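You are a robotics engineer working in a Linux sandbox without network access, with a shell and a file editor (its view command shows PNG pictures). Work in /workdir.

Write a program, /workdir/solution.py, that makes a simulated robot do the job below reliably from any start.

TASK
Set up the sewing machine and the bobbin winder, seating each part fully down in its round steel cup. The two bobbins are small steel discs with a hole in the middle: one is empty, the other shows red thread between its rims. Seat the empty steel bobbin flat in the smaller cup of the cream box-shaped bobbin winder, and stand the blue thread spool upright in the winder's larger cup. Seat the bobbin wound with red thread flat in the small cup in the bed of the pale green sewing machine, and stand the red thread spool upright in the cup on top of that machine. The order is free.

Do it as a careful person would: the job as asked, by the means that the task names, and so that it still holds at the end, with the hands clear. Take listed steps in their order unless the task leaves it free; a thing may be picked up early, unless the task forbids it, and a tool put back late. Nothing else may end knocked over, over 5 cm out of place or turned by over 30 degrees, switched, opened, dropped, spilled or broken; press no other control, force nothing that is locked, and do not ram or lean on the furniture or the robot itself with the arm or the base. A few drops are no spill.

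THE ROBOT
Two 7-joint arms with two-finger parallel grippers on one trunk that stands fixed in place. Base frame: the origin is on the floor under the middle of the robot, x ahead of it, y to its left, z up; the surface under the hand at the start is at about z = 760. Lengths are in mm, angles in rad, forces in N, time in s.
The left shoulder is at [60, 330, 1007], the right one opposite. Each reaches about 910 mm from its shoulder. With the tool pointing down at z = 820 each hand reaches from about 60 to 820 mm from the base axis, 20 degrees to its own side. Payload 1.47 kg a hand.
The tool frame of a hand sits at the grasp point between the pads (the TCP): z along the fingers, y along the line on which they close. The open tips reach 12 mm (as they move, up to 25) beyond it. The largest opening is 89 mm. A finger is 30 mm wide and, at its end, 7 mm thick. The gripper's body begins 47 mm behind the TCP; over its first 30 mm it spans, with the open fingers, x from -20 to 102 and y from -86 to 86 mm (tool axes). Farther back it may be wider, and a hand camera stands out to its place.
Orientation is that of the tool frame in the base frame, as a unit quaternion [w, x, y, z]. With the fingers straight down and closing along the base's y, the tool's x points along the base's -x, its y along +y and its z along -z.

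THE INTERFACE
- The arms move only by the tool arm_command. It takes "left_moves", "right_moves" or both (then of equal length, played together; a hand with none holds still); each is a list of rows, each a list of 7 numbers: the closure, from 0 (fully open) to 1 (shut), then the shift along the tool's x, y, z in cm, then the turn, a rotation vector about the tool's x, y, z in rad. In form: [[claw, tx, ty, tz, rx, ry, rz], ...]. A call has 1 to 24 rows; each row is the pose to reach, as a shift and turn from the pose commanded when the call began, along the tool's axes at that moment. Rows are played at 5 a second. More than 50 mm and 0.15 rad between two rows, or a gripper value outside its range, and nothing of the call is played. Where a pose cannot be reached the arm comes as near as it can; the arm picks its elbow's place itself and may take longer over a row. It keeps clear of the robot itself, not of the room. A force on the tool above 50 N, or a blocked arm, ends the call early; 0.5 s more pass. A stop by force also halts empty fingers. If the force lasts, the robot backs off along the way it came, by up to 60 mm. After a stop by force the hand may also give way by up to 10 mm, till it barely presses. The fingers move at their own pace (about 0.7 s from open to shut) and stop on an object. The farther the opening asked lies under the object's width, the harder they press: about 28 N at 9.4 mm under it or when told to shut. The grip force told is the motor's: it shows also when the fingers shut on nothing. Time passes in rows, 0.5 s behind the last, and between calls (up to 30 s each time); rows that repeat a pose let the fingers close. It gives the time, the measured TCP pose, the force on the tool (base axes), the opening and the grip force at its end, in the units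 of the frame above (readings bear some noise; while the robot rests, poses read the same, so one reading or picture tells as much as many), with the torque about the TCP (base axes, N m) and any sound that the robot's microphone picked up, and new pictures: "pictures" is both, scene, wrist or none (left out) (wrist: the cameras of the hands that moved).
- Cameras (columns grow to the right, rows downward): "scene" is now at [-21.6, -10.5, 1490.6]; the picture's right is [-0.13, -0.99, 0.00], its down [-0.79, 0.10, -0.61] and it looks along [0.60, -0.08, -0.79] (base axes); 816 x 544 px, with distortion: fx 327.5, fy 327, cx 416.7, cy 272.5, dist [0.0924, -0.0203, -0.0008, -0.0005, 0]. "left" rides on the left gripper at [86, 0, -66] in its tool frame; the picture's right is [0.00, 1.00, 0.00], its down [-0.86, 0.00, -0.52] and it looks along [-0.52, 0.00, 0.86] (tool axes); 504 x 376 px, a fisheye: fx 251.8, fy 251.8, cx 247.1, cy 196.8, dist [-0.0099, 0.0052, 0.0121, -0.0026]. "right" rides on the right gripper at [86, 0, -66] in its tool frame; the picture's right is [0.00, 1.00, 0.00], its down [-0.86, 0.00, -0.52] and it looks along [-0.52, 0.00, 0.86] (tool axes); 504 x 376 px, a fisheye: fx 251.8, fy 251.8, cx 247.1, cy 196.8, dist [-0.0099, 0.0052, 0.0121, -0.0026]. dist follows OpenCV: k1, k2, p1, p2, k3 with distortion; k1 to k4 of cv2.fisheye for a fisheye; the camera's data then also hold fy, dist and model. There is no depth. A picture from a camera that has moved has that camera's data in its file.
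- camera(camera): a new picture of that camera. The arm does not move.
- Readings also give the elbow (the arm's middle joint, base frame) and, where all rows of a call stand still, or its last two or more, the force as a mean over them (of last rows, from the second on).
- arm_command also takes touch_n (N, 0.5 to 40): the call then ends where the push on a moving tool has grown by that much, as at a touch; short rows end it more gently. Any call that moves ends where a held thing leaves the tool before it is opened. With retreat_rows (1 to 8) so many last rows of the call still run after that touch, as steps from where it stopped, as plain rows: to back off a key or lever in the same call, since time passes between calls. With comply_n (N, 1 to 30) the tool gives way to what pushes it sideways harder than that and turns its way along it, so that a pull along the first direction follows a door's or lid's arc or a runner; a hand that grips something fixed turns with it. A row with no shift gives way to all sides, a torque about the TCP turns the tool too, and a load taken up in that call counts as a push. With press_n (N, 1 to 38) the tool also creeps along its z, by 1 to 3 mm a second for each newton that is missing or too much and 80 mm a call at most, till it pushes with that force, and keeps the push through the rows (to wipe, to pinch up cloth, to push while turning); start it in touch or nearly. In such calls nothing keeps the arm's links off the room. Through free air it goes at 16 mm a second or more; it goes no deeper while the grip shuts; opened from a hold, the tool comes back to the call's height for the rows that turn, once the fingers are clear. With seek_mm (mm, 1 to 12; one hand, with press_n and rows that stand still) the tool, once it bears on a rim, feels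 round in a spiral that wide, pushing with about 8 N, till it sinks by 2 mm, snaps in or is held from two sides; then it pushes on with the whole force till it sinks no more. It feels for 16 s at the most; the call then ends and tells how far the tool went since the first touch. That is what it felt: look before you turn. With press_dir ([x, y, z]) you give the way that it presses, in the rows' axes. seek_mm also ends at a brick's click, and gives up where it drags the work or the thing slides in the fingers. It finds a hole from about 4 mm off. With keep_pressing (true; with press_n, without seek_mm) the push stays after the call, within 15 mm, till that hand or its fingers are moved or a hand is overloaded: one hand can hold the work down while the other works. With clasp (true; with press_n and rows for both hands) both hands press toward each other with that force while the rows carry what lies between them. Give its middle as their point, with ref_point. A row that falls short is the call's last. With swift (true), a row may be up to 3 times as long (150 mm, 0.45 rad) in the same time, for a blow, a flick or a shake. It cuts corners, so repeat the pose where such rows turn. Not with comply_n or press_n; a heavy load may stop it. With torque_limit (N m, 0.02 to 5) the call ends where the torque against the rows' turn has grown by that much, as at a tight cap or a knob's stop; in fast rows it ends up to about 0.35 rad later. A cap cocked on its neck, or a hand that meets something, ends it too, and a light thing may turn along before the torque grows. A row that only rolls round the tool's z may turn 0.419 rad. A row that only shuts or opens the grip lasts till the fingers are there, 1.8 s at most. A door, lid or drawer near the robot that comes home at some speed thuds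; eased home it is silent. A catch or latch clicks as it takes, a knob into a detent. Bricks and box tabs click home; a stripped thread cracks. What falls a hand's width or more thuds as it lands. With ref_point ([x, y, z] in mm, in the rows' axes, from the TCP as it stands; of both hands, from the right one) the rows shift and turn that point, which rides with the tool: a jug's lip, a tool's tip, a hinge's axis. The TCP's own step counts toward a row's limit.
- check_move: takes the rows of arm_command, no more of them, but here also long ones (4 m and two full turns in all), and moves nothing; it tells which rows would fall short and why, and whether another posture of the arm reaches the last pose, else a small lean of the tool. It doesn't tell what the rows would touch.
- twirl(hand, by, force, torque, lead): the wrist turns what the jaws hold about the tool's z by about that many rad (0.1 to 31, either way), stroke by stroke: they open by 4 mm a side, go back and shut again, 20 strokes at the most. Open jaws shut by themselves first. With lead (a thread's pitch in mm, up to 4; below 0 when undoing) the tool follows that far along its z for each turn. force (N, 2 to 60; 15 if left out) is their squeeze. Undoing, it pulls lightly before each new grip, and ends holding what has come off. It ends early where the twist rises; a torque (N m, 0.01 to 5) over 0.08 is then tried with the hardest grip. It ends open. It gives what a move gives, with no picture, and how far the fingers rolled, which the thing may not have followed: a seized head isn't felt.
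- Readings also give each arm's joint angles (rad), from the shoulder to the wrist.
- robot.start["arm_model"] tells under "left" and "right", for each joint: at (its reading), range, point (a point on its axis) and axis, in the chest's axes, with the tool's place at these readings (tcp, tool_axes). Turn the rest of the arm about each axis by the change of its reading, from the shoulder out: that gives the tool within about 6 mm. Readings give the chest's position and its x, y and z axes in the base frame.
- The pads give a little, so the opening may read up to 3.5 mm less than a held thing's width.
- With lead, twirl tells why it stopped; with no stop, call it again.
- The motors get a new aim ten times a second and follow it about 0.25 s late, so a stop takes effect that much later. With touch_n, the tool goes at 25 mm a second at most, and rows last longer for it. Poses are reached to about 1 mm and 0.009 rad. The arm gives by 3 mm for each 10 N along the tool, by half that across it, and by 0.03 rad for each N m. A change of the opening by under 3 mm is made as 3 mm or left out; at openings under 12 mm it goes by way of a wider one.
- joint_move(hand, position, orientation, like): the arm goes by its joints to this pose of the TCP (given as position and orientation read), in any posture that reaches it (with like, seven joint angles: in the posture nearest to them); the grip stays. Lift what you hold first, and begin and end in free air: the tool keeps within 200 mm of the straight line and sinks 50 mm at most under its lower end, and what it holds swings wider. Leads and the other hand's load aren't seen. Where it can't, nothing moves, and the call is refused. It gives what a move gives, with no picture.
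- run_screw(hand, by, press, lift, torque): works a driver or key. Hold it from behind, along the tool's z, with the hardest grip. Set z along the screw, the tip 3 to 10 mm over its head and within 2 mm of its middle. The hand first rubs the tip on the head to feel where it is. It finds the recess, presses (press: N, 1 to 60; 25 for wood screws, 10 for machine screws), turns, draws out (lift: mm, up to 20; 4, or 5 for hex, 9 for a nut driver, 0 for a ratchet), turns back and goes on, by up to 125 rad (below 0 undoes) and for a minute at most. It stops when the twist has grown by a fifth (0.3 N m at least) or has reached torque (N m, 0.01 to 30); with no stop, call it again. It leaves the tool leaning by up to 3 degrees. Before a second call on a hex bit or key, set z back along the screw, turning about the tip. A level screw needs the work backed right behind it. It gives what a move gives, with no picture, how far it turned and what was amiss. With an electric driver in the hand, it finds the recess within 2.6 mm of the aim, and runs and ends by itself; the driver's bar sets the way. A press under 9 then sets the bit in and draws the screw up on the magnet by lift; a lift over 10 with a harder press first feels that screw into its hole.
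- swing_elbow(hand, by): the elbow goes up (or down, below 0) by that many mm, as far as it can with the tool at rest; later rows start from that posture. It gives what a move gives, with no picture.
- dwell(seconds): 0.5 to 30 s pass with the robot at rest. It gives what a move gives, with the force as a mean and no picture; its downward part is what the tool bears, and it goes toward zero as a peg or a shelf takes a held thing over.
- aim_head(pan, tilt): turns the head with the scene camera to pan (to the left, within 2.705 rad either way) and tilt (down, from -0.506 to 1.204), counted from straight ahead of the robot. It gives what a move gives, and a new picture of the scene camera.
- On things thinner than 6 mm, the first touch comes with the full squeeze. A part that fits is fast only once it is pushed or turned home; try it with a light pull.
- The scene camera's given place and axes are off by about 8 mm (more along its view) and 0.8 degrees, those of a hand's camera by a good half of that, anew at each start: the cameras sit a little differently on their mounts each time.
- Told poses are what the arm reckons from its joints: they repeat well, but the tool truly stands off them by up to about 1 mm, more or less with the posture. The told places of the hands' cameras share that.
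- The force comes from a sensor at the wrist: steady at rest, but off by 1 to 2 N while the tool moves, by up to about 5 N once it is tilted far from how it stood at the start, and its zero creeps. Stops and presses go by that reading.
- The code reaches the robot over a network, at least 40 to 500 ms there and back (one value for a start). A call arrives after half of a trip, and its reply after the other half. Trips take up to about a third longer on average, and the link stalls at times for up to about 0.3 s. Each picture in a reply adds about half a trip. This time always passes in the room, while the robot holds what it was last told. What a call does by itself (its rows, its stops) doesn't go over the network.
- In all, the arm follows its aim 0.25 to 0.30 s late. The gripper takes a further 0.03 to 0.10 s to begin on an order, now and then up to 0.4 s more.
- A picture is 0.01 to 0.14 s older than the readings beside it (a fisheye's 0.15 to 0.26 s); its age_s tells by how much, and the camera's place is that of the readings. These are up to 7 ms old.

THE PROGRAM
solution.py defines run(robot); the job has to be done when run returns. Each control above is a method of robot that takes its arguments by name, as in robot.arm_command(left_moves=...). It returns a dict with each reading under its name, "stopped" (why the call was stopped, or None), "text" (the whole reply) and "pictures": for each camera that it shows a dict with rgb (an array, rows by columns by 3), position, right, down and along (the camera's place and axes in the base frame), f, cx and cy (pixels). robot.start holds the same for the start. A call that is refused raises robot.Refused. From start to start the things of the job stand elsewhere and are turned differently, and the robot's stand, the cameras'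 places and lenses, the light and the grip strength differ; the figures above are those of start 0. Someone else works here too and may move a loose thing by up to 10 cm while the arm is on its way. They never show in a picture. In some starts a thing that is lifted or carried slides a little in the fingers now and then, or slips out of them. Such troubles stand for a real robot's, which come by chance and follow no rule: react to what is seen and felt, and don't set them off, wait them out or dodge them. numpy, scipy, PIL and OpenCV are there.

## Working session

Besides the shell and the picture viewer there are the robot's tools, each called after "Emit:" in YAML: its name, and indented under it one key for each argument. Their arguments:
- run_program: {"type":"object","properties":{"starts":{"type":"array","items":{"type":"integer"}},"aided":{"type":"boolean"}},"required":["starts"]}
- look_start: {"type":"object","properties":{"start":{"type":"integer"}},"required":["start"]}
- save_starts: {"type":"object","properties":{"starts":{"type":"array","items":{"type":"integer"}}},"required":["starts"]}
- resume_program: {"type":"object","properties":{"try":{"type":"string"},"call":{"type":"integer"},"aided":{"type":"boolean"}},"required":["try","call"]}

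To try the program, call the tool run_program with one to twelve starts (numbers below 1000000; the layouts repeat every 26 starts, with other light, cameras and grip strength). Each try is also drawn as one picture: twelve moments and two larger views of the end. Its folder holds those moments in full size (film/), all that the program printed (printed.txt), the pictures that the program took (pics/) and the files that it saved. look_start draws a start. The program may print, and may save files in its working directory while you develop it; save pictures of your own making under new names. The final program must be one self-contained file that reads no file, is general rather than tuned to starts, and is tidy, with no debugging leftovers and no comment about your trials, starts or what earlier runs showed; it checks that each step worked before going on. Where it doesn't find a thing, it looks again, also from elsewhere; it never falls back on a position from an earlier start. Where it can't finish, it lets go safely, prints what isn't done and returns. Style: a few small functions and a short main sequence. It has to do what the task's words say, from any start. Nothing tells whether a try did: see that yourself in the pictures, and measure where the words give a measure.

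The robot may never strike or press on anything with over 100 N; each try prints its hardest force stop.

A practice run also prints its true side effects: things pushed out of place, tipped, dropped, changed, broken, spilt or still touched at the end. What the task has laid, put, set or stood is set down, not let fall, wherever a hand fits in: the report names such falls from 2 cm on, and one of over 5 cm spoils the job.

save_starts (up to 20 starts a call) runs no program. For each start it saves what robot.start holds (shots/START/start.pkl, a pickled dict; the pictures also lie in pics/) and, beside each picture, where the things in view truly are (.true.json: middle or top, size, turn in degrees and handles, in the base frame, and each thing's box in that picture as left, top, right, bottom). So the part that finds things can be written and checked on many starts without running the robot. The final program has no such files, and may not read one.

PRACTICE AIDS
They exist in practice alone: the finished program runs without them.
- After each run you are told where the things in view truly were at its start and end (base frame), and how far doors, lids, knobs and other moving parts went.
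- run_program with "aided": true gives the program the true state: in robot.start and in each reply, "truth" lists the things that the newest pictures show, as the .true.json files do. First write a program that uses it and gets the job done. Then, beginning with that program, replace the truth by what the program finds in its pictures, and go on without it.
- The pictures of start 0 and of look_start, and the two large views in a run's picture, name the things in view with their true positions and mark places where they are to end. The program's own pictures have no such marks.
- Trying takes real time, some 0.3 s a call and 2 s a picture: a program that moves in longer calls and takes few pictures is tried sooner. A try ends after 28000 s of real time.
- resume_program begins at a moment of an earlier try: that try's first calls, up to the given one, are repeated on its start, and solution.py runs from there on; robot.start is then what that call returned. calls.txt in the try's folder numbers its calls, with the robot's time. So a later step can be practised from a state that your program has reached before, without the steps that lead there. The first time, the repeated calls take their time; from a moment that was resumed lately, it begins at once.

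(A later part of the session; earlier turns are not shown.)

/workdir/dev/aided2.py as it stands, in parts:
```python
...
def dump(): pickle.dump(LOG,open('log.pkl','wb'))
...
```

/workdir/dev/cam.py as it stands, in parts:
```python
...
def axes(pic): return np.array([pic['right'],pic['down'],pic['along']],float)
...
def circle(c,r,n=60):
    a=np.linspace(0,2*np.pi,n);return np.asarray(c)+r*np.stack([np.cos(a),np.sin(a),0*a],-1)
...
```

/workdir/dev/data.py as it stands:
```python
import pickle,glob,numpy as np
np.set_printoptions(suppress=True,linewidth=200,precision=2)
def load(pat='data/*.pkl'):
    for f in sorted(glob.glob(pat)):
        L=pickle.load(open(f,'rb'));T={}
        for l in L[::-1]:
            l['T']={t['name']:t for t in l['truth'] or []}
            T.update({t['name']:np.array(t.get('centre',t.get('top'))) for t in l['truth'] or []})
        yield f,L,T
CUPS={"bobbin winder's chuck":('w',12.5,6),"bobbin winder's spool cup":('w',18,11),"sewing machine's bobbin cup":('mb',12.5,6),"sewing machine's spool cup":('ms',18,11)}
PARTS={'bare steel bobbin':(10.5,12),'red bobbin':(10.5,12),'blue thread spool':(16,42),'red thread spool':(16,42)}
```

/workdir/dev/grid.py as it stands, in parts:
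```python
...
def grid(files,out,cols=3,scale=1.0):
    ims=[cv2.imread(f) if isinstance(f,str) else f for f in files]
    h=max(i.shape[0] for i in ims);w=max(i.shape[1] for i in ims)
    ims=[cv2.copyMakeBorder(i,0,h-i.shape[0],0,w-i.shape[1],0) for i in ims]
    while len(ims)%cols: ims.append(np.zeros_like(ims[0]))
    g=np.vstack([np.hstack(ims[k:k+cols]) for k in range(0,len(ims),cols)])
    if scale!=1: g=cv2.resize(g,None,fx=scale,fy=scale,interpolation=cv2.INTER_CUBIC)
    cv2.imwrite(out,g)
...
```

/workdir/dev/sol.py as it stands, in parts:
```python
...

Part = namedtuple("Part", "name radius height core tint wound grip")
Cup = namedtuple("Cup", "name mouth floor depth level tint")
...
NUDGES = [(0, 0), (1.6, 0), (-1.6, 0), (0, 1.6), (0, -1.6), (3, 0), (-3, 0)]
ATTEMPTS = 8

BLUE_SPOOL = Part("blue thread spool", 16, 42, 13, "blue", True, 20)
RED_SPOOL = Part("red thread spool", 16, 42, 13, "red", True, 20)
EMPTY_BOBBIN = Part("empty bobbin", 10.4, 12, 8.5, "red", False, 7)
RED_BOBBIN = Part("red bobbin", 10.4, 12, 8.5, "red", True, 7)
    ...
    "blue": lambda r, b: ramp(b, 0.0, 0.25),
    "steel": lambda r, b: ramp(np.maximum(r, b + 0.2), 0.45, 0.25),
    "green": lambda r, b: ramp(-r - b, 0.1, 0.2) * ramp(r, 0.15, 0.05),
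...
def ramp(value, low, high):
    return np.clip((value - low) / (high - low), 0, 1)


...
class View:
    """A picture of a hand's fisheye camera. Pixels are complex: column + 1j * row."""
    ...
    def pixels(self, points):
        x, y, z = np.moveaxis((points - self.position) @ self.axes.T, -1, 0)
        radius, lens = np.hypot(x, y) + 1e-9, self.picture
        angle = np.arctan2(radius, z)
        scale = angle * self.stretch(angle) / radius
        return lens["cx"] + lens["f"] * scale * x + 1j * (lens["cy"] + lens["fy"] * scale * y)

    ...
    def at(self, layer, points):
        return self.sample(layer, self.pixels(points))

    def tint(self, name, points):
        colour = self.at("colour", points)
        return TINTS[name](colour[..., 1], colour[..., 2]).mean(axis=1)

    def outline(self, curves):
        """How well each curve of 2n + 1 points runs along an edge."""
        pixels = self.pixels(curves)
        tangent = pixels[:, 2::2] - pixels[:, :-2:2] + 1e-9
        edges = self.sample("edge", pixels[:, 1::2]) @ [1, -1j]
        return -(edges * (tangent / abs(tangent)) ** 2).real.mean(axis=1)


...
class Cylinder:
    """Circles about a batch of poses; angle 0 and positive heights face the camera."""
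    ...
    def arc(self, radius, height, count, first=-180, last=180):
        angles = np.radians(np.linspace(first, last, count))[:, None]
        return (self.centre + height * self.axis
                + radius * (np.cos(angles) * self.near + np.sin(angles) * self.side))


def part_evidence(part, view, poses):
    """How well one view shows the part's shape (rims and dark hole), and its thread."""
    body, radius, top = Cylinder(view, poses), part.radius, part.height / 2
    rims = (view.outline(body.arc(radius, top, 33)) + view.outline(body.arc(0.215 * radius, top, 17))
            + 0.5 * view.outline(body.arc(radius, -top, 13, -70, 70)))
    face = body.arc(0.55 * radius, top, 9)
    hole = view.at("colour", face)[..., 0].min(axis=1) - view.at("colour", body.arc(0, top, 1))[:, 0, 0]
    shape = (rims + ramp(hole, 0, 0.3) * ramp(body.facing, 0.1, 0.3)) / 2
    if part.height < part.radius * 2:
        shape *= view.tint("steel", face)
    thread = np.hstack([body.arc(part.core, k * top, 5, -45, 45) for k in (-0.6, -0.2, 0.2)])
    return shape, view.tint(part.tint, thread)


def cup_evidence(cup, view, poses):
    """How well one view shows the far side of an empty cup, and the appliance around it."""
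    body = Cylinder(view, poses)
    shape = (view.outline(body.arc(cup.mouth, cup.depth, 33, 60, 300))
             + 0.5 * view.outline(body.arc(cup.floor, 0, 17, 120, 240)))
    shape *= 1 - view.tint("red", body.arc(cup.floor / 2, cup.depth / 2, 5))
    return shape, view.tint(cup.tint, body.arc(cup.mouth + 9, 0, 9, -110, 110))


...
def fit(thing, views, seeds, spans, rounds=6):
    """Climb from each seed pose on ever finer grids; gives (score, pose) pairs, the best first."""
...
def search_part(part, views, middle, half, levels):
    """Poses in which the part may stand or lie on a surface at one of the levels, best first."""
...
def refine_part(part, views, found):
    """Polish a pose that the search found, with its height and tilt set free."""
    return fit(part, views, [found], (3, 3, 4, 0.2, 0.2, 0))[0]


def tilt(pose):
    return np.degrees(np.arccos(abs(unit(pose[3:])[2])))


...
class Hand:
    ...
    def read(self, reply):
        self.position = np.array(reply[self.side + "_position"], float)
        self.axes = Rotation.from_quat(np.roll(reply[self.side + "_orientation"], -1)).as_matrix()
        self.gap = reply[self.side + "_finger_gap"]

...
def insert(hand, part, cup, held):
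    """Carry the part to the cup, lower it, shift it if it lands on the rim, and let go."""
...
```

```bash
cd /workdir; cat > dev/d2.py <<'E'
import pickle,glob,sys,numpy as np,cv2
sys.path.insert(0,'dev')
import sol
np.set_printoptions(suppress=True,linewidth=200,precision=2)
THING={'blue thread spool':sol.BLUE_SPOOL,'red thread spool':sol.RED_SPOOL,'bare steel bobbin':sol.EMPTY_BOBBIN,'red bobbin':sol.RED_BOBBIN,
"bobbin winder's chuck":sol.WINDER_SMALL,"bobbin winder's spool cup":sol.WINDER_LARGE,"sewing machine's bobbin cup":sol.MACHINE_BED,"sewing machine's spool cup":sol.MACHINE_TOP}
CUPOF={'blue thread spool':"bobbin winder's spool cup",'red thread spool':"sewing machine's spool cup",'bare steel bobbin':"bobbin winder's chuck",'red bobbin':"sewing machine's bobbin cup"}
def load(d):
    L=pickle.load(open(f'runs/{d}/log.pkl','rb'))
    for l in L: l['T']={t['name']:t for t in l['truth'] or []};l['run']=d
    return L
def V(l): return sol.View(l['pic'],l['position'],l['axes'])
def pos(t): return np.array(t.get('centre',t.get('top')),float)
def pairs(L):
    """close view pairs"""
    i=0
    while i<len(L)-1:
        a,b=L[i],L[i+1]
        if a['tag'] in(['inspect_cup'],['find_part']) and b['tag']==a['tag'] and b['call']==a['call']+2: yield a,b,(L[i+2] if i+2<len(L) and L[i+2]['tag']==['pick'] else None);i+=2
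        else: i+=1
def crop(l,c,curves=(),half=40,z=5):
    v=V(l);u=v.pixels(np.array(c,float));x0,y0=int(u.real)-half,int(u.imag)-half
    im=cv2.copyMakeBorder(l['pic']['rgb'][...,::-1],300,300,300,300,0)[y0+300:y0+300+2*half,x0+300:x0+300+2*half]
    im=cv2.resize(im,None,fx=z,fy=z,interpolation=cv2.INTER_CUBIC)
    for cu in curves:
        for a in (v.pixels(cu).ravel()-(x0+1j*y0)+.5+.5j)*z-.5-.5j: cv2.circle(im,(int(round(a.real)),int(round(a.imag))),1,(0,255,0),-1)
    return im
E
cat > dev/t12.py <<'E'
from d2 import *;from grid import grid
for d in ('010_start0','010_start1'):
    L=load(d);last=40
    for l in L:
        t=l['T'].get('sewing machine foot lifter')
        if t and t['now']!=last: print(d,l['call'],l['tag'],l['side'],l['p'],t['now']);last=t['now']
ims=[]
for d in ('010_start0','010_start1'):
  L=load(d);seen=set()
  for a,b,h in pairs(L):
    n=a['job'];t=a['T'].get(n)
    if a['tag']!=['find_part'] or not t or h is None or (n,t['tilt']==90) in seen: continue
    seen.add((n,t['tilt']==90));p=THING[n]
    for l in (a,h):
        body=sol.Cylinder(V(l),np.r_[pos(t),0,0,1][None])
        ims.append(crop(l,pos(t),[body.arc(p.radius,p.height/2,24),body.arc(p.radius,-p.height/2,12,-90,90),body.arc(.215*p.radius,p.height/2,8)] if t['tilt']!=90 else [],half=60 if p.radius>12 else 30,z=2.5 if p.radius>12 else 5))
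grid(ims,'dev/a.png',6)
E
python dev/t12.py
```

```text
010_start0 309 ['inspect_cup'] right [ 600.  -320.9 1138.9] 39.9
010_start0 357 ['inspect_cup'] right [ 600.3 -320.4 1138.9] 39.8
010_start0 381 ['inspect_cup'] right [ 600.7 -320.5 1138.3] 39.7
010_start0 429 ['inspect_cup'] right [ 600.1 -319.8 1138.6] 39.6
010_start0 461 ['inspect_cup'] right [ 600.1 -320.8 1139.6] 39.5
010_start0 486 ['inspect_cup'] left [590.9 101.9 910.3] 39.4
010_start0 920 ['inspect_cup'] right [ 600.3 -320.7 1138.5] 39.3
010_start0 944 ['inspect_cup'] right [ 600.1 -318.6 1139.8] 39.2
010_start0 968 ['inspect_cup'] right [ 600.8 -318.9 1139.7] 39.1
010_start0 1000 ['inspect_cup'] right [ 600.6 -320.6 1139.1] 39.0
010_start0 1024 ['inspect_cup'] right [ 600.2 -319.1 1139.9] 38.9
010_start0 1072 ['inspect_cup'] right [ 599.9 -318.9 1140.3] 38.8
010_start1 341 ['inspect_cup'] right [ 600.6 -321.3 1139.4] 39.9
010_start1 373 ['inspect_cup'] right [ 600.3 -320.8 1140.3] 39.8
010_start1 698 ['inspect_cup'] right [ 538.1 -270.7  918.3] 39.7
```

View /workdir/dev/a.png

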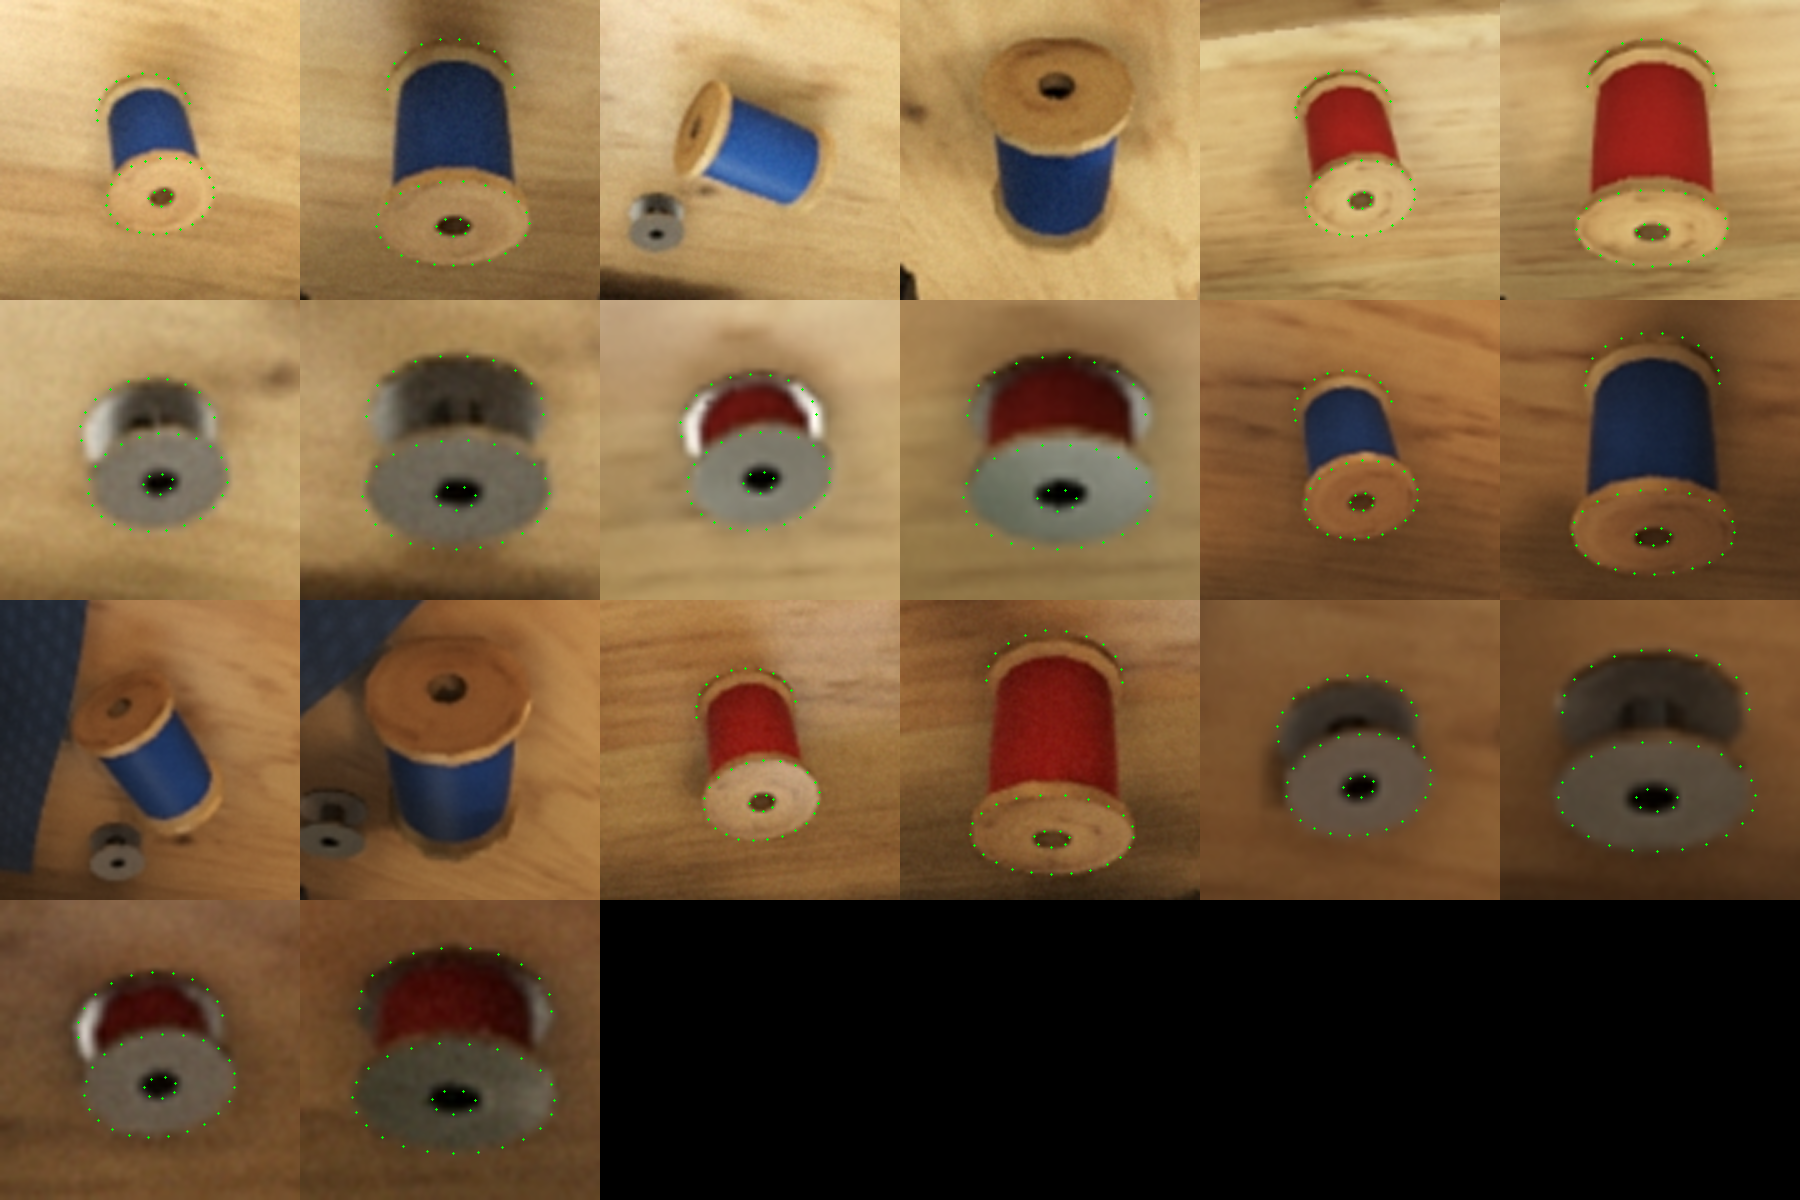

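```bash
cd /workdir; sed -n 92,126p runs/010_start0/dev.txt; echo; grep -A40 -m1 "^empty" runs/010_start1/dev.txt; echo;  head -24 runs/010_start1/dev.txt
```

```text
  lower [0.5, -0.1, 11.8]
  lower [0.1, 0.2, 11.7]
  lower [0.2, -0.2, 1.0]
  refine 1.02 [2.2, 1.1, 0.8] tilt 10 0
  seated False [2.4, 0.5, 0.8]
  pick [15.6, 0.0, 43.2] 29.6 call 470
  lower [0.0, -0.2, 11.6]
  lower [0.7, 0.3, 0.7]
empty bobbin call 483
  refine 0.68 [122.3, 12.0, 41.1] tilt 4 0
  seated False [12.7, 8.0, -2.9]
  pick SETBACK it has moved
  refine 0.68 [121.4, 16.5, 39.8] tilt 11 0
  seated False [11.8, 12.5, -4.2]
  pick SETBACK it has moved
  refine 0.51 [109.7, 11.3, 47.3] tilt 26 0
  seated False [0.1, 7.3, 3.3]
  pick SETBACK the grip missed it
  refine 0.64 [125.9, 19.7, 45.5] tilt 90 0
  seated False [16.3, 15.7, 1.5]
  pick SETBACK the grip missed it
  refine 0.54 [108.6, 27.8, 43.8] tilt 90 0
  seated False [-1.0, 23.8, -0.2]
  pick SETBACK it has moved
  refine 0.63 [109.1, 29.7, 41.8] tilt 90 0
  seated False [-0.6, 25.7, -2.2]
  pick SETBACK the grip missed it
  refine 0.65 [106.2, 8.7, 42.4] tilt 15 0
  seated False [-3.4, 4.7, -1.6]
  pick SETBACK the grip missed it
  refine 0.35 [103.8, 23.5, 47.6] tilt 90 0
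  cup [-0.6, 0.1]
  refine 1.01 [-0.1, -0.1, -0.2] tilt 4 0
  pick [10.3, -0.0, 31.7] 20.4 call 611
  lower [0.9, -0.4, 2.3]

empty bobbin call 378
  refine 0.59 [130.1, 26.2, 43.1] tilt 90 0
  seated False [9.9, 12.2, -0.9]
  pick SETBACK the grip missed it
  refine 0.43 [105.9, 13.0, 45.8] tilt 27 0
  cup [-1.0, 0.0]
  refine 1.06 [0.5, 0.4, -0.4] tilt 3 0
  pick [10.7, -0.0, 31.4] 20.8 call 425
  lower [0.6, -0.1, 2.8]
  refine 1.03 [0.9, 0.5, -0.9] tilt 12 0
  seated False [1.8, 0.4, -0.9]
  pick [11.1, -0.0, 34.1] 19.5 call 447
  lower [0.4, 0.3, 6.5]
  lower [0.2, -0.5, 0.7]
  refine 1.02 [1.0, -0.7, -0.8] tilt 12 0
  seated False [4.0, 0.2, -0.8]
  pick [11.6, -0.0, 33.6] 20.1 call 471
  lower [0.3, 0.7, 6.8]
  lower [0.1, -0.5, 6.7]
  lower [0.6, -0.0, 6.7]
  lower [-0.1, -0.6, 6.8]
  lower [0.4, -0.4, 6.6]
  lower [0.3, 0.8, 6.2]
  lower [-0.1, -0.6, 6.8]
  lower [-0.0, 0.5, 6.3]
  refine 1.04 [1.8, 0.2, -0.2] tilt 13 0
  seated False [4.8, -0.8, -0.2]
  pick [11.9, 0.0, 34.3] 20.8 call 507
  refine 1.01 [0.9, -0.8, -0.5] tilt 14 0
  seated False [7.8, 2.2, -0.5]
  pick [11.5, 0.0, 33.5] 20.8 call 522
  lower [0.2, -0.1, 5.6]
  lower [0.3, -0.3, 5.5]
  lower [0.0, 0.1, 5.7]
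  lower [0.4, -0.3, 5.8]
  lower [-0.1, 0.3, 5.8]
  lower [0.5, 0.2, 6.0]
  lower [1.0, -1.1, 5.9]
  lower [-0.3, -0.2, 5.8]
  refine 1.00 [0.5, 0.8, -1.4] tilt 9 0
  seated False [2.4, 0.8, 4.6]

blue thread spool call 4
left mount [-1.9, -0.3, 2.4, -0.4, -0.1, -0.1] cups [[1.1, 0.0], [0.5, -1.0]]
  refine 0.11 [138.7, -337.4, 43.0] tilt 5 0
  cup [0.3, 0.2]
  refine 0.93 [3.8, 0.7, 0.6] tilt 12 0
  pick [15.5, 0.0, 43.1] 30.4 call 40
  refine 0.11 [198.8, -34.6, 38.2] tilt 90 90
  cup [0.3, -0.1]
  refine 0.51 [-1.5, -0.1, 0.8] tilt 90 90
  pick [13.5, 0.0, 40.1] 29.4 call 75
  set_down [455.2, 189.7, 793.7] call 80
  refine 0.11 [121.0, -118.1, 46.8] tilt 14 0
  cup [0.3, 0.2]
  refine 0.93 [2.7, 1.3, 1.5] tilt 11 0
  pick [15.4, -0.0, 43.7] 31.9 call 113
  lower [-0.6, -0.1, 12.9]
  lower [0.1, -0.2, 1.9]
  refine 0.92 [3.8, 1.0, 0.7] tilt 11 0
  seated False [2.4, -0.1, 0.7]
  pick [15.3, -0.0, 43.6] 31.3 call 136
  lower [0.5, -0.1, 11.6]
  lower [-0.1, -0.2, 11.5]
  lower [-0.4, -0.1, 11.8]
  lower [0.4, 0.2, 11.4]
```

```bash
cd /workdir; cat > dev/t13.py <<'E'
from d2 import *;from grid import grid
ims=[]
for d in ('010_start0','010_start1'):
  L=load(d);seen=set()
  for a,b,h in pairs(L):
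    n=a['job'];t=a['T'].get(n);c=a['T'].get(CUPOF[n])
    if a['tag']!=['inspect_cup'] or not c: continue
    st='empty' if not t or np.linalg.norm(pos(t)-pos(c))>40 else (t['tilt'] in(0,180), t['tilt']>45 and t['tilt']<135)
    if (n,st) in seen: continue
    seen.add((n,st));p=THING[n];print(d,n,st,t and t['tilt'])
    for l in (a,b): ims.append(crop(l,pos(c)+[0,0,p.height/3],[],half=50 if p.radius>12 else 25,z=2.2 if p.radius>12 else 4.4))
grid(ims,'dev/a.png',8)
E
python dev/t13.py
```

```text
010_start0 blue thread spool empty 0
010_start0 blue thread spool (True, False) 0
010_start0 blue thread spool (False, True) 64
010_start0 red thread spool empty 0
010_start0 red thread spool (True, False) 0
010_start0 bare steel bobbin empty 0
010_start0 red bobbin empty 0
010_start0 red bobbin (True, False) 0
010_start0 bare steel bobbin (True, False) 0
010_start0 bare steel bobbin (False, False) 42
010_start0 bare steel bobbin (False, True) 90
010_start1 blue thread spool empty 0
010_start1 blue thread spool (True, False) 0
010_start1 red thread spool empty 0
010_start1 red thread spool (True, False) 0
010_start1 bare steel bobbin empty 0
010_start1 bare steel bobbin (True, False) 0
010_start1 red bobbin empty 0
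010_start1 red bobbin (True, False) 0
010_start1 blue thread spool (False, False) 39
010_start1 blue thread spool (False, True) 65
010_start1 bare steel bobbin (False, False) 26
```

View /workdir/dev/a.png

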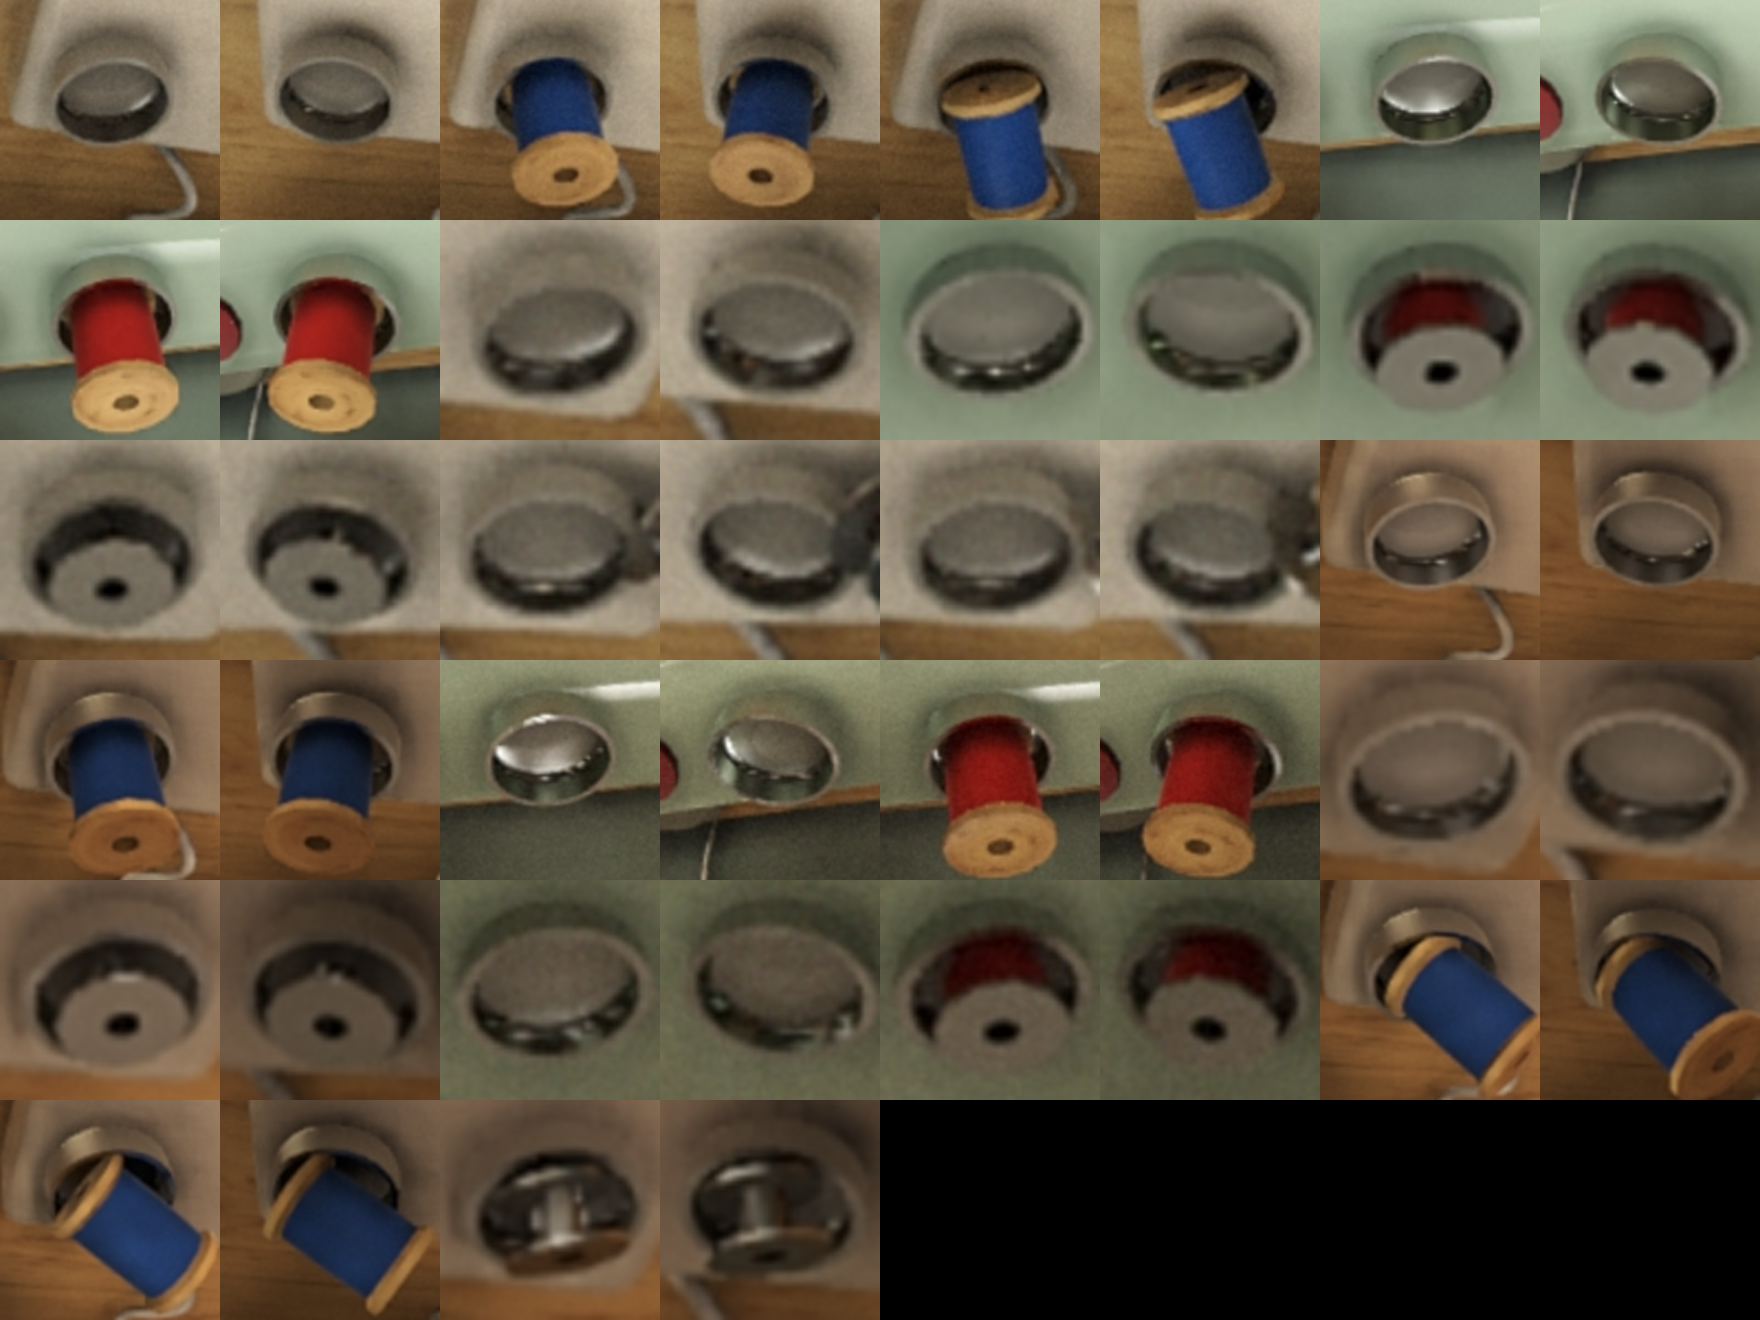

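```bash
cd /workdir; python - <<'E'
s=open('dev/sol.py').read()
a=s.index('def part_evidence');b=s.index('def cup_evidence')
s=s[:a]+'''def part_evidence(part, view, poses):
    """How well one view shows the part's shape (borders and dark hole), and its thread."""
    body, radius, top = Cylinder(view, poses), part.radius, part.height / 2
    inner = top - part.flange
    borders = [(body.arc(0.215 * radius, top, 17), 1), (body.arc(radius, top, 21, 80, 280), 1),
               (body.arc(radius, inner, 17, -70, 70), 1)]
    if part.face == "wood":  # the lower rim is lost against the table, but the thread stands out
        borders += [(body.arc(part.core, -inner, 13, -70, 70), 0.5)]
        borders += [(body.arc(part.core, np.linspace(-10, 6, 9)[:, None], 9, side, side), 1)
                    for side in (-85, 85)]
    else:
        borders += [(body.arc(radius, -top, 13, -70, 70), LOW[0])]
    shape = np.average([view.outline(curve) for curve, _ in borders], 0, [w for _, w in borders])
    face = np.hstack([body.arc(k * radius, top, 9) for k in (0.45, 0.7)])
    light = view.at("colour", np.hstack([body.arc(0, top, 1), face]))[..., 0]
    hole = ramp(light[:, 1:].min(axis=1) - light[:, 0] - SP[0] * np.ptp(light[:, 1:], axis=1), 0, HI[0])
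    shape *= (0.3 + 0.7 * hole) * view.tint(part.face, face)
    thread = np.hstack([body.arc(part.core, k * top, 5, -45, 45) for k in (-0.4, -0.1, 0.2)])
    return shape, view.tint(part.tint, thread)


'''+s[b:]
s=s.replace('"name radius height core tint wound grip"','"name radius height flange core face tint wound grip"')
s=s.replace('16, 42, 13, "blue"','16, 42, 3, 13.3, "wood", "blue"').replace('16, 42, 13, "red"','16, 42, 3, 13.3, "wood", "red"').replace('10.4, 12, 8.5, "red"','10.4, 12, 0.8, 8.5, "steel", "red"')
s=s.replace('''    "steel":''','''    "wood": lambda r, b: ramp(r, 0.9, 0.7) * ramp(b, 0.1, -0.05),
    "steel":''')
s=s.replace('ATTEMPTS = 8\n','ATTEMPTS = 8\nLOW=[.5];SP=[.3];HI=[.3]\n')
open('dev/sol.py','w').write(s)
E
cat > dev/t14.py <<'E'
from d2 import *;from sol import *
import data,cam
S=[]
for d in ('010_start0','010_start1'):
  L=load(d);seen={}
  for a,b,h in pairs(L):
    n=a['job'];t=b['T'].get(n);c=a['T'].get(CUPOF[n])
    if a['tag']==['inspect_cup']:
        if not c: continue
        st='empty' if not t or np.linalg.norm(pos(t)-pos(c))>45 else 'seated' if t['tilt'] in(0,180) else 'askew'
        mid,lev=pos(c),THING[CUPOF[n]].level
    else:
        if not t or np.linalg.norm(pos(t)[:2]-(a['p']+b['p'])[:2]/2)>40: continue
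        st='table' if t['tilt'] in (0,180) else 'lying';mid,lev=pos(t),760
    seen[n,st]=seen.get((n,st),0)+1
    if seen[n,st]<=3: S.append((n,st,d[-6:],[V(a),V(b)],mid,lev,t))
def W(l): return View(l['pic'],np.array(l['pic']['position']),cam.axes(l['pic']))
for f,L,T in data.load():
    w=[l for l in L if l['tag']=='w']
    S.append(('bare steel bobbin','empty',f[9:-4],[W(l) for l in w[:2]],T["bobbin winder's chuck"],804,None))
    for i,l in enumerate(L):
        if l['tag'].startswith('hover'):
            n=l['tag'][6:];t=l['T'].get(n)
            if t and np.linalg.norm(pos(t)[:2]-l['p'][:2])<30 and t==L[i-1]['T'].get(n): S.append((n,'old table' if t['tilt'] in(0,180) else 'lying',f[9:-4],[W(L[i-1]),W(l)],pos(t),760,t))
        if l['tag'].startswith('done'):
            n=l['tag'][5:];t=l['T'].get(n)
            if 'bobbin' in n: S.append((n,'done1' if t['tilt'] in(0,180) else 'askew1',f[9:-4],[W(l)],pos(t),THING[CUPOF[n]].level,t))
pickle.dump(S,open('dev/S.pkl','wb'))
E
cat > dev/t15.py <<'E'
from d2 import *;from sol import *
import time
S=pickle.load(open('dev/S.pkl','rb'));out={}
for n,st,d,views,mid,lev,t in S:
    p=THING[n];t0=time.time()
    q0,p0=search_part(p,views,mid,30,[lev])[0];q,pose=refine_part(p,views,p0)
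    if st=='empty': out.setdefault((n,st),[]).append(f'{q:.2f}');continue
    e=pose[:3]-pos(t);qv,pv=fit(p,views,[np.r_[pose[:3],0,0,1]],(3,3,3,0,0,0),7)[0];qz,pz=fit(p,views,[np.r_[pose[:2],pos(t)[2],0,0,1]],(3,3,0,0,0,0),7)[0]
    out.setdefault((n,st),[]).append((q0,q,*e,tilt(pose),min(t['tilt'],180-t['tilt']),qv,*(pv[:3]-pos(t)),*(pz[:2]-pos(t)[:2])))
for k,v in sorted(out.items()):
    if k[1]=='empty': print(k,*v)
    elif k[1] in('old table','done1'): v=np.array(v);print(k,'\n mean',v.mean(0),'\n sd  ',v.std(0),'\n min ',v.min(0),'\n max ',v.max(0))
    else: print(k);print(np.array(v))
print(time.time()-t0)
E
python dev/t14.py; time python dev/t15.py
```

```text
('bare steel bobbin', 'askew')
[[ 0.22  0.24  4.16  8.14  3.15 90.   42.    0.02  3.5   7.02  0.99  4.53  7.2 ]
 [ 0.15  0.17 -2.83  0.05  1.65 90.   90.    0.03 -6.06  2.98  3.52 -2.08 -3.09]
 [ 0.08  0.09 -2.45  0.58 -0.48 90.   26.    0.09  0.31  2.29 -1.65 -1.45  1.56]]
('bare steel bobbin', 'askew1')
[[ 0.44  0.45 11.44  0.    0.65 90.   17.    0.05  9.09 -0.09 -3.38 12.16 -2.11]]
('bare steel bobbin', 'done1') 
 mean [ 0.34  0.39  4.15  0.37 -2.71  6.12  0.    0.37  5.58  0.2  -4.05  0.19 -0.22] 
 sd   [0.04 0.03 1.9  1.08 1.12 2.38 0.   0.04 3.2  0.68 2.11 2.61 1.39] 
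 min  [ 0.28  0.35  0.28 -1.08 -4.31  2.53  0.    0.3  -0.09 -0.94 -6.98 -2.11 -3.98] 
 max  [ 0.4   0.44  7.41  2.72 -0.94 10.07  0.    0.43  9.33  1.55 -0.76  7.52  1.62]
('bare steel bobbin', 'empty') 0.17 0.07 0.08 0.07 0.06 0.07 0.11 0.13 0.09 0.10 0.10 0.15 0.10 0.11 0.10 0.09 0.09
('bare steel bobbin', 'old table') 
 mean [ 0.41  0.44  1.03  0.2  -1.15  2.02  0.    0.44  1.28  0.17 -1.38 -0.13  0.09] 
 sd   [0.04 0.03 0.99 0.41 1.08 0.95 0.   0.03 0.77 0.42 1.02 0.66 0.39] 
 min  [ 0.33  0.38 -0.66 -0.47 -3.81  1.09  0.    0.38  0.19 -0.47 -3.81 -1.17 -0.47] 
 max  [0.47 0.49 3.47 0.89 0.12 4.13 0.   0.49 3.26 1.03 0.02 0.94 1.03]
('bare steel bobbin', 'seated')
[[ 0.43  0.46  1.25  1.7  -1.69  9.64  0.    0.45  0.59  0.62 -1.78 -1.23  0.25]
 [ 0.41  0.46  1.25  1.31 -1.69  9.07  0.    0.44  0.83  0.45 -2.06 -1.26  0.09]
 [ 0.44  0.47  0.89 -0.73 -1.5   8.85  0.    0.46  0.87  0.25 -2.13 -1.57  0.09]
 [ 0.4   0.44  0.89  0.84 -1.12  9.55  0.    0.42 -0.23  0.28 -1.29 -1.52  0.  ]
 [ 0.4   0.44  1.38 -1.   -1.25  9.43  0.    0.42 -0.12 -0.62 -1.25 -1.41 -0.79]
 [ 0.45  0.47  1.19 -0.5   0.19  8.51  0.    0.45  0.18 -0.41  0.05  0.16 -0.38]]
('bare steel bobbin', 'table')
[[ 0.39  0.42 -0.56  0.75 -0.25  4.76  0.    0.4   0.21  0.47 -0.65 -0.47  0.28]
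 [ 0.47  0.48  0.38  0.19 -0.38  0.96  0.    0.47  0.19  0.07 -0.21  0.    0.05]
 [ 0.45  0.47 -0.7  -0.56 -0.62  2.39  0.    0.46 -0.56 -0.56 -0.51 -1.08 -0.66]]
('blue thread spool', 'askew')
[[  0.06   0.14  -3.94  -3.89 -10.81  90.    64.     0.    -2.48  -1.59  -6.15   0.09   0.91]
 [  0.05   0.07  -1.77  -0.41  -1.94  90.    62.     0.03  -3.71  -0.43   2.21  -0.45  -0.41]
 [  0.05   0.07  -2.03   0.28  -0.81  90.    64.     0.03  -1.05   0.8    1.95   0.85   1.1 ]
 [  0.11   0.18   5.95  -7.92 -14.44  90.    39.     0.02   8.62  -8.25 -11.98   3.26  -6.4 ]
 [  0.13   0.17  -6.06  -8.97  -2.    90.    65.     0.01  -0.53  -7.75  -2.8   -3.74  -8.95]
 [  0.11   0.14  -5.45  -8.88  -5.75  90.    62.     0.01  -4.96  -9.02  -1.34  -6.13  -9.44]]
('blue thread spool', 'empty') 0.01 0.01 0.01 0.01 0.01 0.01
('blue thread spool', 'lying')
[[ 0.14  0.25  1.5   0.75 -2.   90.   90.    0.02  4.05 -2.41 -0.12  3.94 -2.44]
 [ 0.15  0.29  2.39  0.   -2.25 90.   90.    0.02  5.53 -4.08 -1.22  5.23 -4.66]
 [ 0.21  0.29  3.94  1.64 -5.12 90.   90.    0.02  4.55 -2.6   0.05  4.55 -2.72]
 [ 0.15  0.22 -0.09 -0.52 -0.25 90.   90.    0.01  4.55 -0.7   0.73  5.25 -0.66]
 [ 0.11  0.13  3.47 -0.89 -3.88 90.   90.    0.04  9.26 -5.39 -2.21  7.22 -4.62]
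 [ 0.46  0.48  1.69  0.75 -2.62 90.   90.    0.01  7.45 -2.81 -2.13  5.16 -3.66]]
('blue thread spool', 'old table') 
 mean [ 0.43  0.45  1.5   0.48 -1.41  1.01  0.    0.44  1.5   0.39 -1.58  0.28  0.03] 
 sd   [0.03 0.03 1.11 0.7  1.32 0.48 0.   0.04 1.08 0.67 1.23 0.61 0.4 ] 
 min  [ 0.36  0.37 -0.09 -0.7  -3.38  0.4   0.    0.36 -0.19 -0.77 -3.61 -0.87 -0.75] 
 max  [0.47 0.5  2.95 1.69 0.69 2.16 0.   0.5  3.19 1.62 0.15 1.55 0.94]
('blue thread spool', 'seated')
[[ 0.46  0.47  0.83  0.19 -0.5   0.91  0.    0.47  0.69  0.19 -0.57  0.03  0.16]
 [ 0.47  0.48  1.02  1.03 -0.44  1.13  0.    0.47  0.76  0.98 -0.44  0.31  0.8 ]
 [ 0.43  0.45  1.81  0.84 -1.    0.8   0.    0.45  1.91  0.8  -1.19  0.57  0.54]
 [ 0.41  0.42  0.16  0.25  0.25  0.18  0.    0.42  0.2   0.23  0.27  0.51  0.23]
 [ 0.41  0.43 -0.19 -0.23 -0.06  1.7   0.    0.42  0.14 -0.33  0.22  0.33 -0.38]
 [ 0.42  0.43 -0.66 -0.28  0.56  1.13  0.    0.43 -0.14 -0.33  0.56  0.52 -0.23]]
('blue thread spool', 'table')
[[ 0.43  0.45 -0.23  0.38  0.5   2.18  0.    0.45 -0.7   0.33  0.29 -0.42  0.33]
 [ 0.45  0.46  0.89  0.33 -0.31  2.64  0.    0.45  0.28  0.02 -0.52 -0.05 -0.09]
 [ 0.44  0.46  0.61  0.   -0.06  1.76  0.    0.45  0.56 -0.14 -0.48  0.09 -0.19]
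 [ 0.43  0.45  0.33 -0.09  0.5   1.65  0.    0.44  0.   -0.16  0.38  0.33 -0.12]]
('red bobbin', 'askew1')
[[ 0.03  0.04 16.59  0.   -2.16 90.   17.    0.27 10.64 -0.05 -8.12 14.39  0.12]
 [ 0.26  0.45  0.66 -1.5   0.31 15.22 17.    0.29 -3.91 -1.29  1.77 -1.31 -1.41]]
('red bobbin', 'done1') 
 mean [ 0.38  0.42  3.6  -0.18 -2.44  3.94  0.    0.4   4.74 -0.3  -3.44 -0.54  0.18] 
 sd   [0.04 0.05 1.73 0.46 1.31 1.27 0.   0.05 1.11 0.39 0.88 0.44 0.36] 
 min  [ 0.32  0.34  0.47 -1.03 -3.88  2.04  0.    0.33  2.67 -0.89 -4.44 -1.22 -0.54] 
 max  [ 0.46  0.49  5.91  0.42  0.19  6.7   0.    0.48  6.12  0.33 -1.99 -0.02  0.63]
('red bobbin', 'empty') 0.01 0.01 0.01
('red bobbin', 'old table') 
 mean [ 0.39  0.42  1.35 -0.2  -1.41  3.5   0.    0.41  0.94  0.   -1.15 -0.19  0.01] 
 sd   [0.06 0.05 1.06 0.31 0.88 2.17 0.   0.06 0.78 0.27 0.64 0.48 0.23] 
 min  [ 0.32  0.36  0.   -0.89 -3.44  0.65  0.    0.33 -0.09 -0.33 -2.22 -0.96 -0.26] 
 max  [ 0.51  0.52  3.98  0.28 -0.25  8.58  0.    0.52  2.53  0.56 -0.3   0.82  0.45]
('red bobbin', 'seated')
[[ 0.47  0.49 -0.95  0.95  0.25  2.    0.    0.48 -1.3   1.23  0.48 -0.81  1.12]
 [ 0.46  0.48 -0.62  0.72 -0.06  2.87  0.    0.48 -0.16  1.09 -0.41 -0.55  1.21]
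 [ 0.43  0.44  1.41 -0.58 -1.    3.51  0.    0.44  0.77 -0.67 -0.84 -0.14 -0.55]
 [ 0.43  0.45  0.94 -0.67 -0.25  1.83  0.    0.45  0.91 -0.65 -0.41  0.49 -0.51]]
('red bobbin', 'table')
[[ 0.4   0.44 -0.56 -0.33 -0.25  4.3   0.    0.41 -0.7   0.38  0.08 -0.61  0.4 ]
 [ 0.42  0.46  0.33 -0.84 -0.75  3.24  0.    0.44  0.52 -0.61 -0.89 -0.33 -0.33]
 [ 0.39  0.43  1.08 -1.17 -1.31  3.39  0.    0.41  0.42 -0.59 -0.68 -0.19 -0.42]]
('red thread spool', 'empty') 0.05 0.08
('red thread spool', 'old table') 
 mean [ 0.44  0.46  1.68 -0.43 -2.22  1.65  0.    0.45  2.04 -0.47 -2.38  0.19 -0.1 ] 
 sd   [0.05 0.05 1.06 0.72 0.98 2.54 0.   0.05 0.63 0.76 0.88 0.41 0.31] 
 min  [ 0.37  0.39 -1.12 -2.3  -4.75  0.    0.    0.39  0.94 -2.37 -4.16 -0.45 -0.91] 
 max  [ 0.5   0.52  2.77  0.47 -1.12  9.41  0.    0.52  2.88  0.3  -1.22  1.1   0.33]
('red thread spool', 'seated')
[[ 0.47  0.5  -1.31  1.14  0.88  0.91  0.    0.49 -1.41  1.35  0.88 -0.4   1.26]
 [ 0.44  0.48 -0.92  1.31  1.19  1.15  0.    0.47 -1.06  1.43  1.05  0.06  1.12]
 [ 0.45  0.48 -1.53  1.08  1.    1.09  0.    0.47 -1.3   1.27  0.67 -0.45  1.12]
 [ 0.45  0.47  0.05  0.2  -0.5   0.76  0.    0.47  0.23  0.2  -0.55 -0.33  0.27]
 [ 0.44  0.46  0.81 -0.39 -0.12  1.8   0.    0.45  0.39 -0.39 -0.27  0.06 -0.32]
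 [ 0.46  0.47 -0.41 -0.33 -0.12  1.2   0.    0.47 -0.31 -0.23  0.04 -0.24 -0.23]]
('red thread spool', 'table')
[[ 0.45  0.47  0.28 -0.05  1.    2.15  0.    0.46 -0.09  0.02  0.72  0.42 -0.09]
 [ 0.46  0.48  1.22 -0.14 -0.88  1.04  0.    0.47  1.05 -0.09 -0.97  0.19  0.21]]
0.3059816360473633
real	1m20.426s
user	1m8.438s
sys	0m12.021s
```

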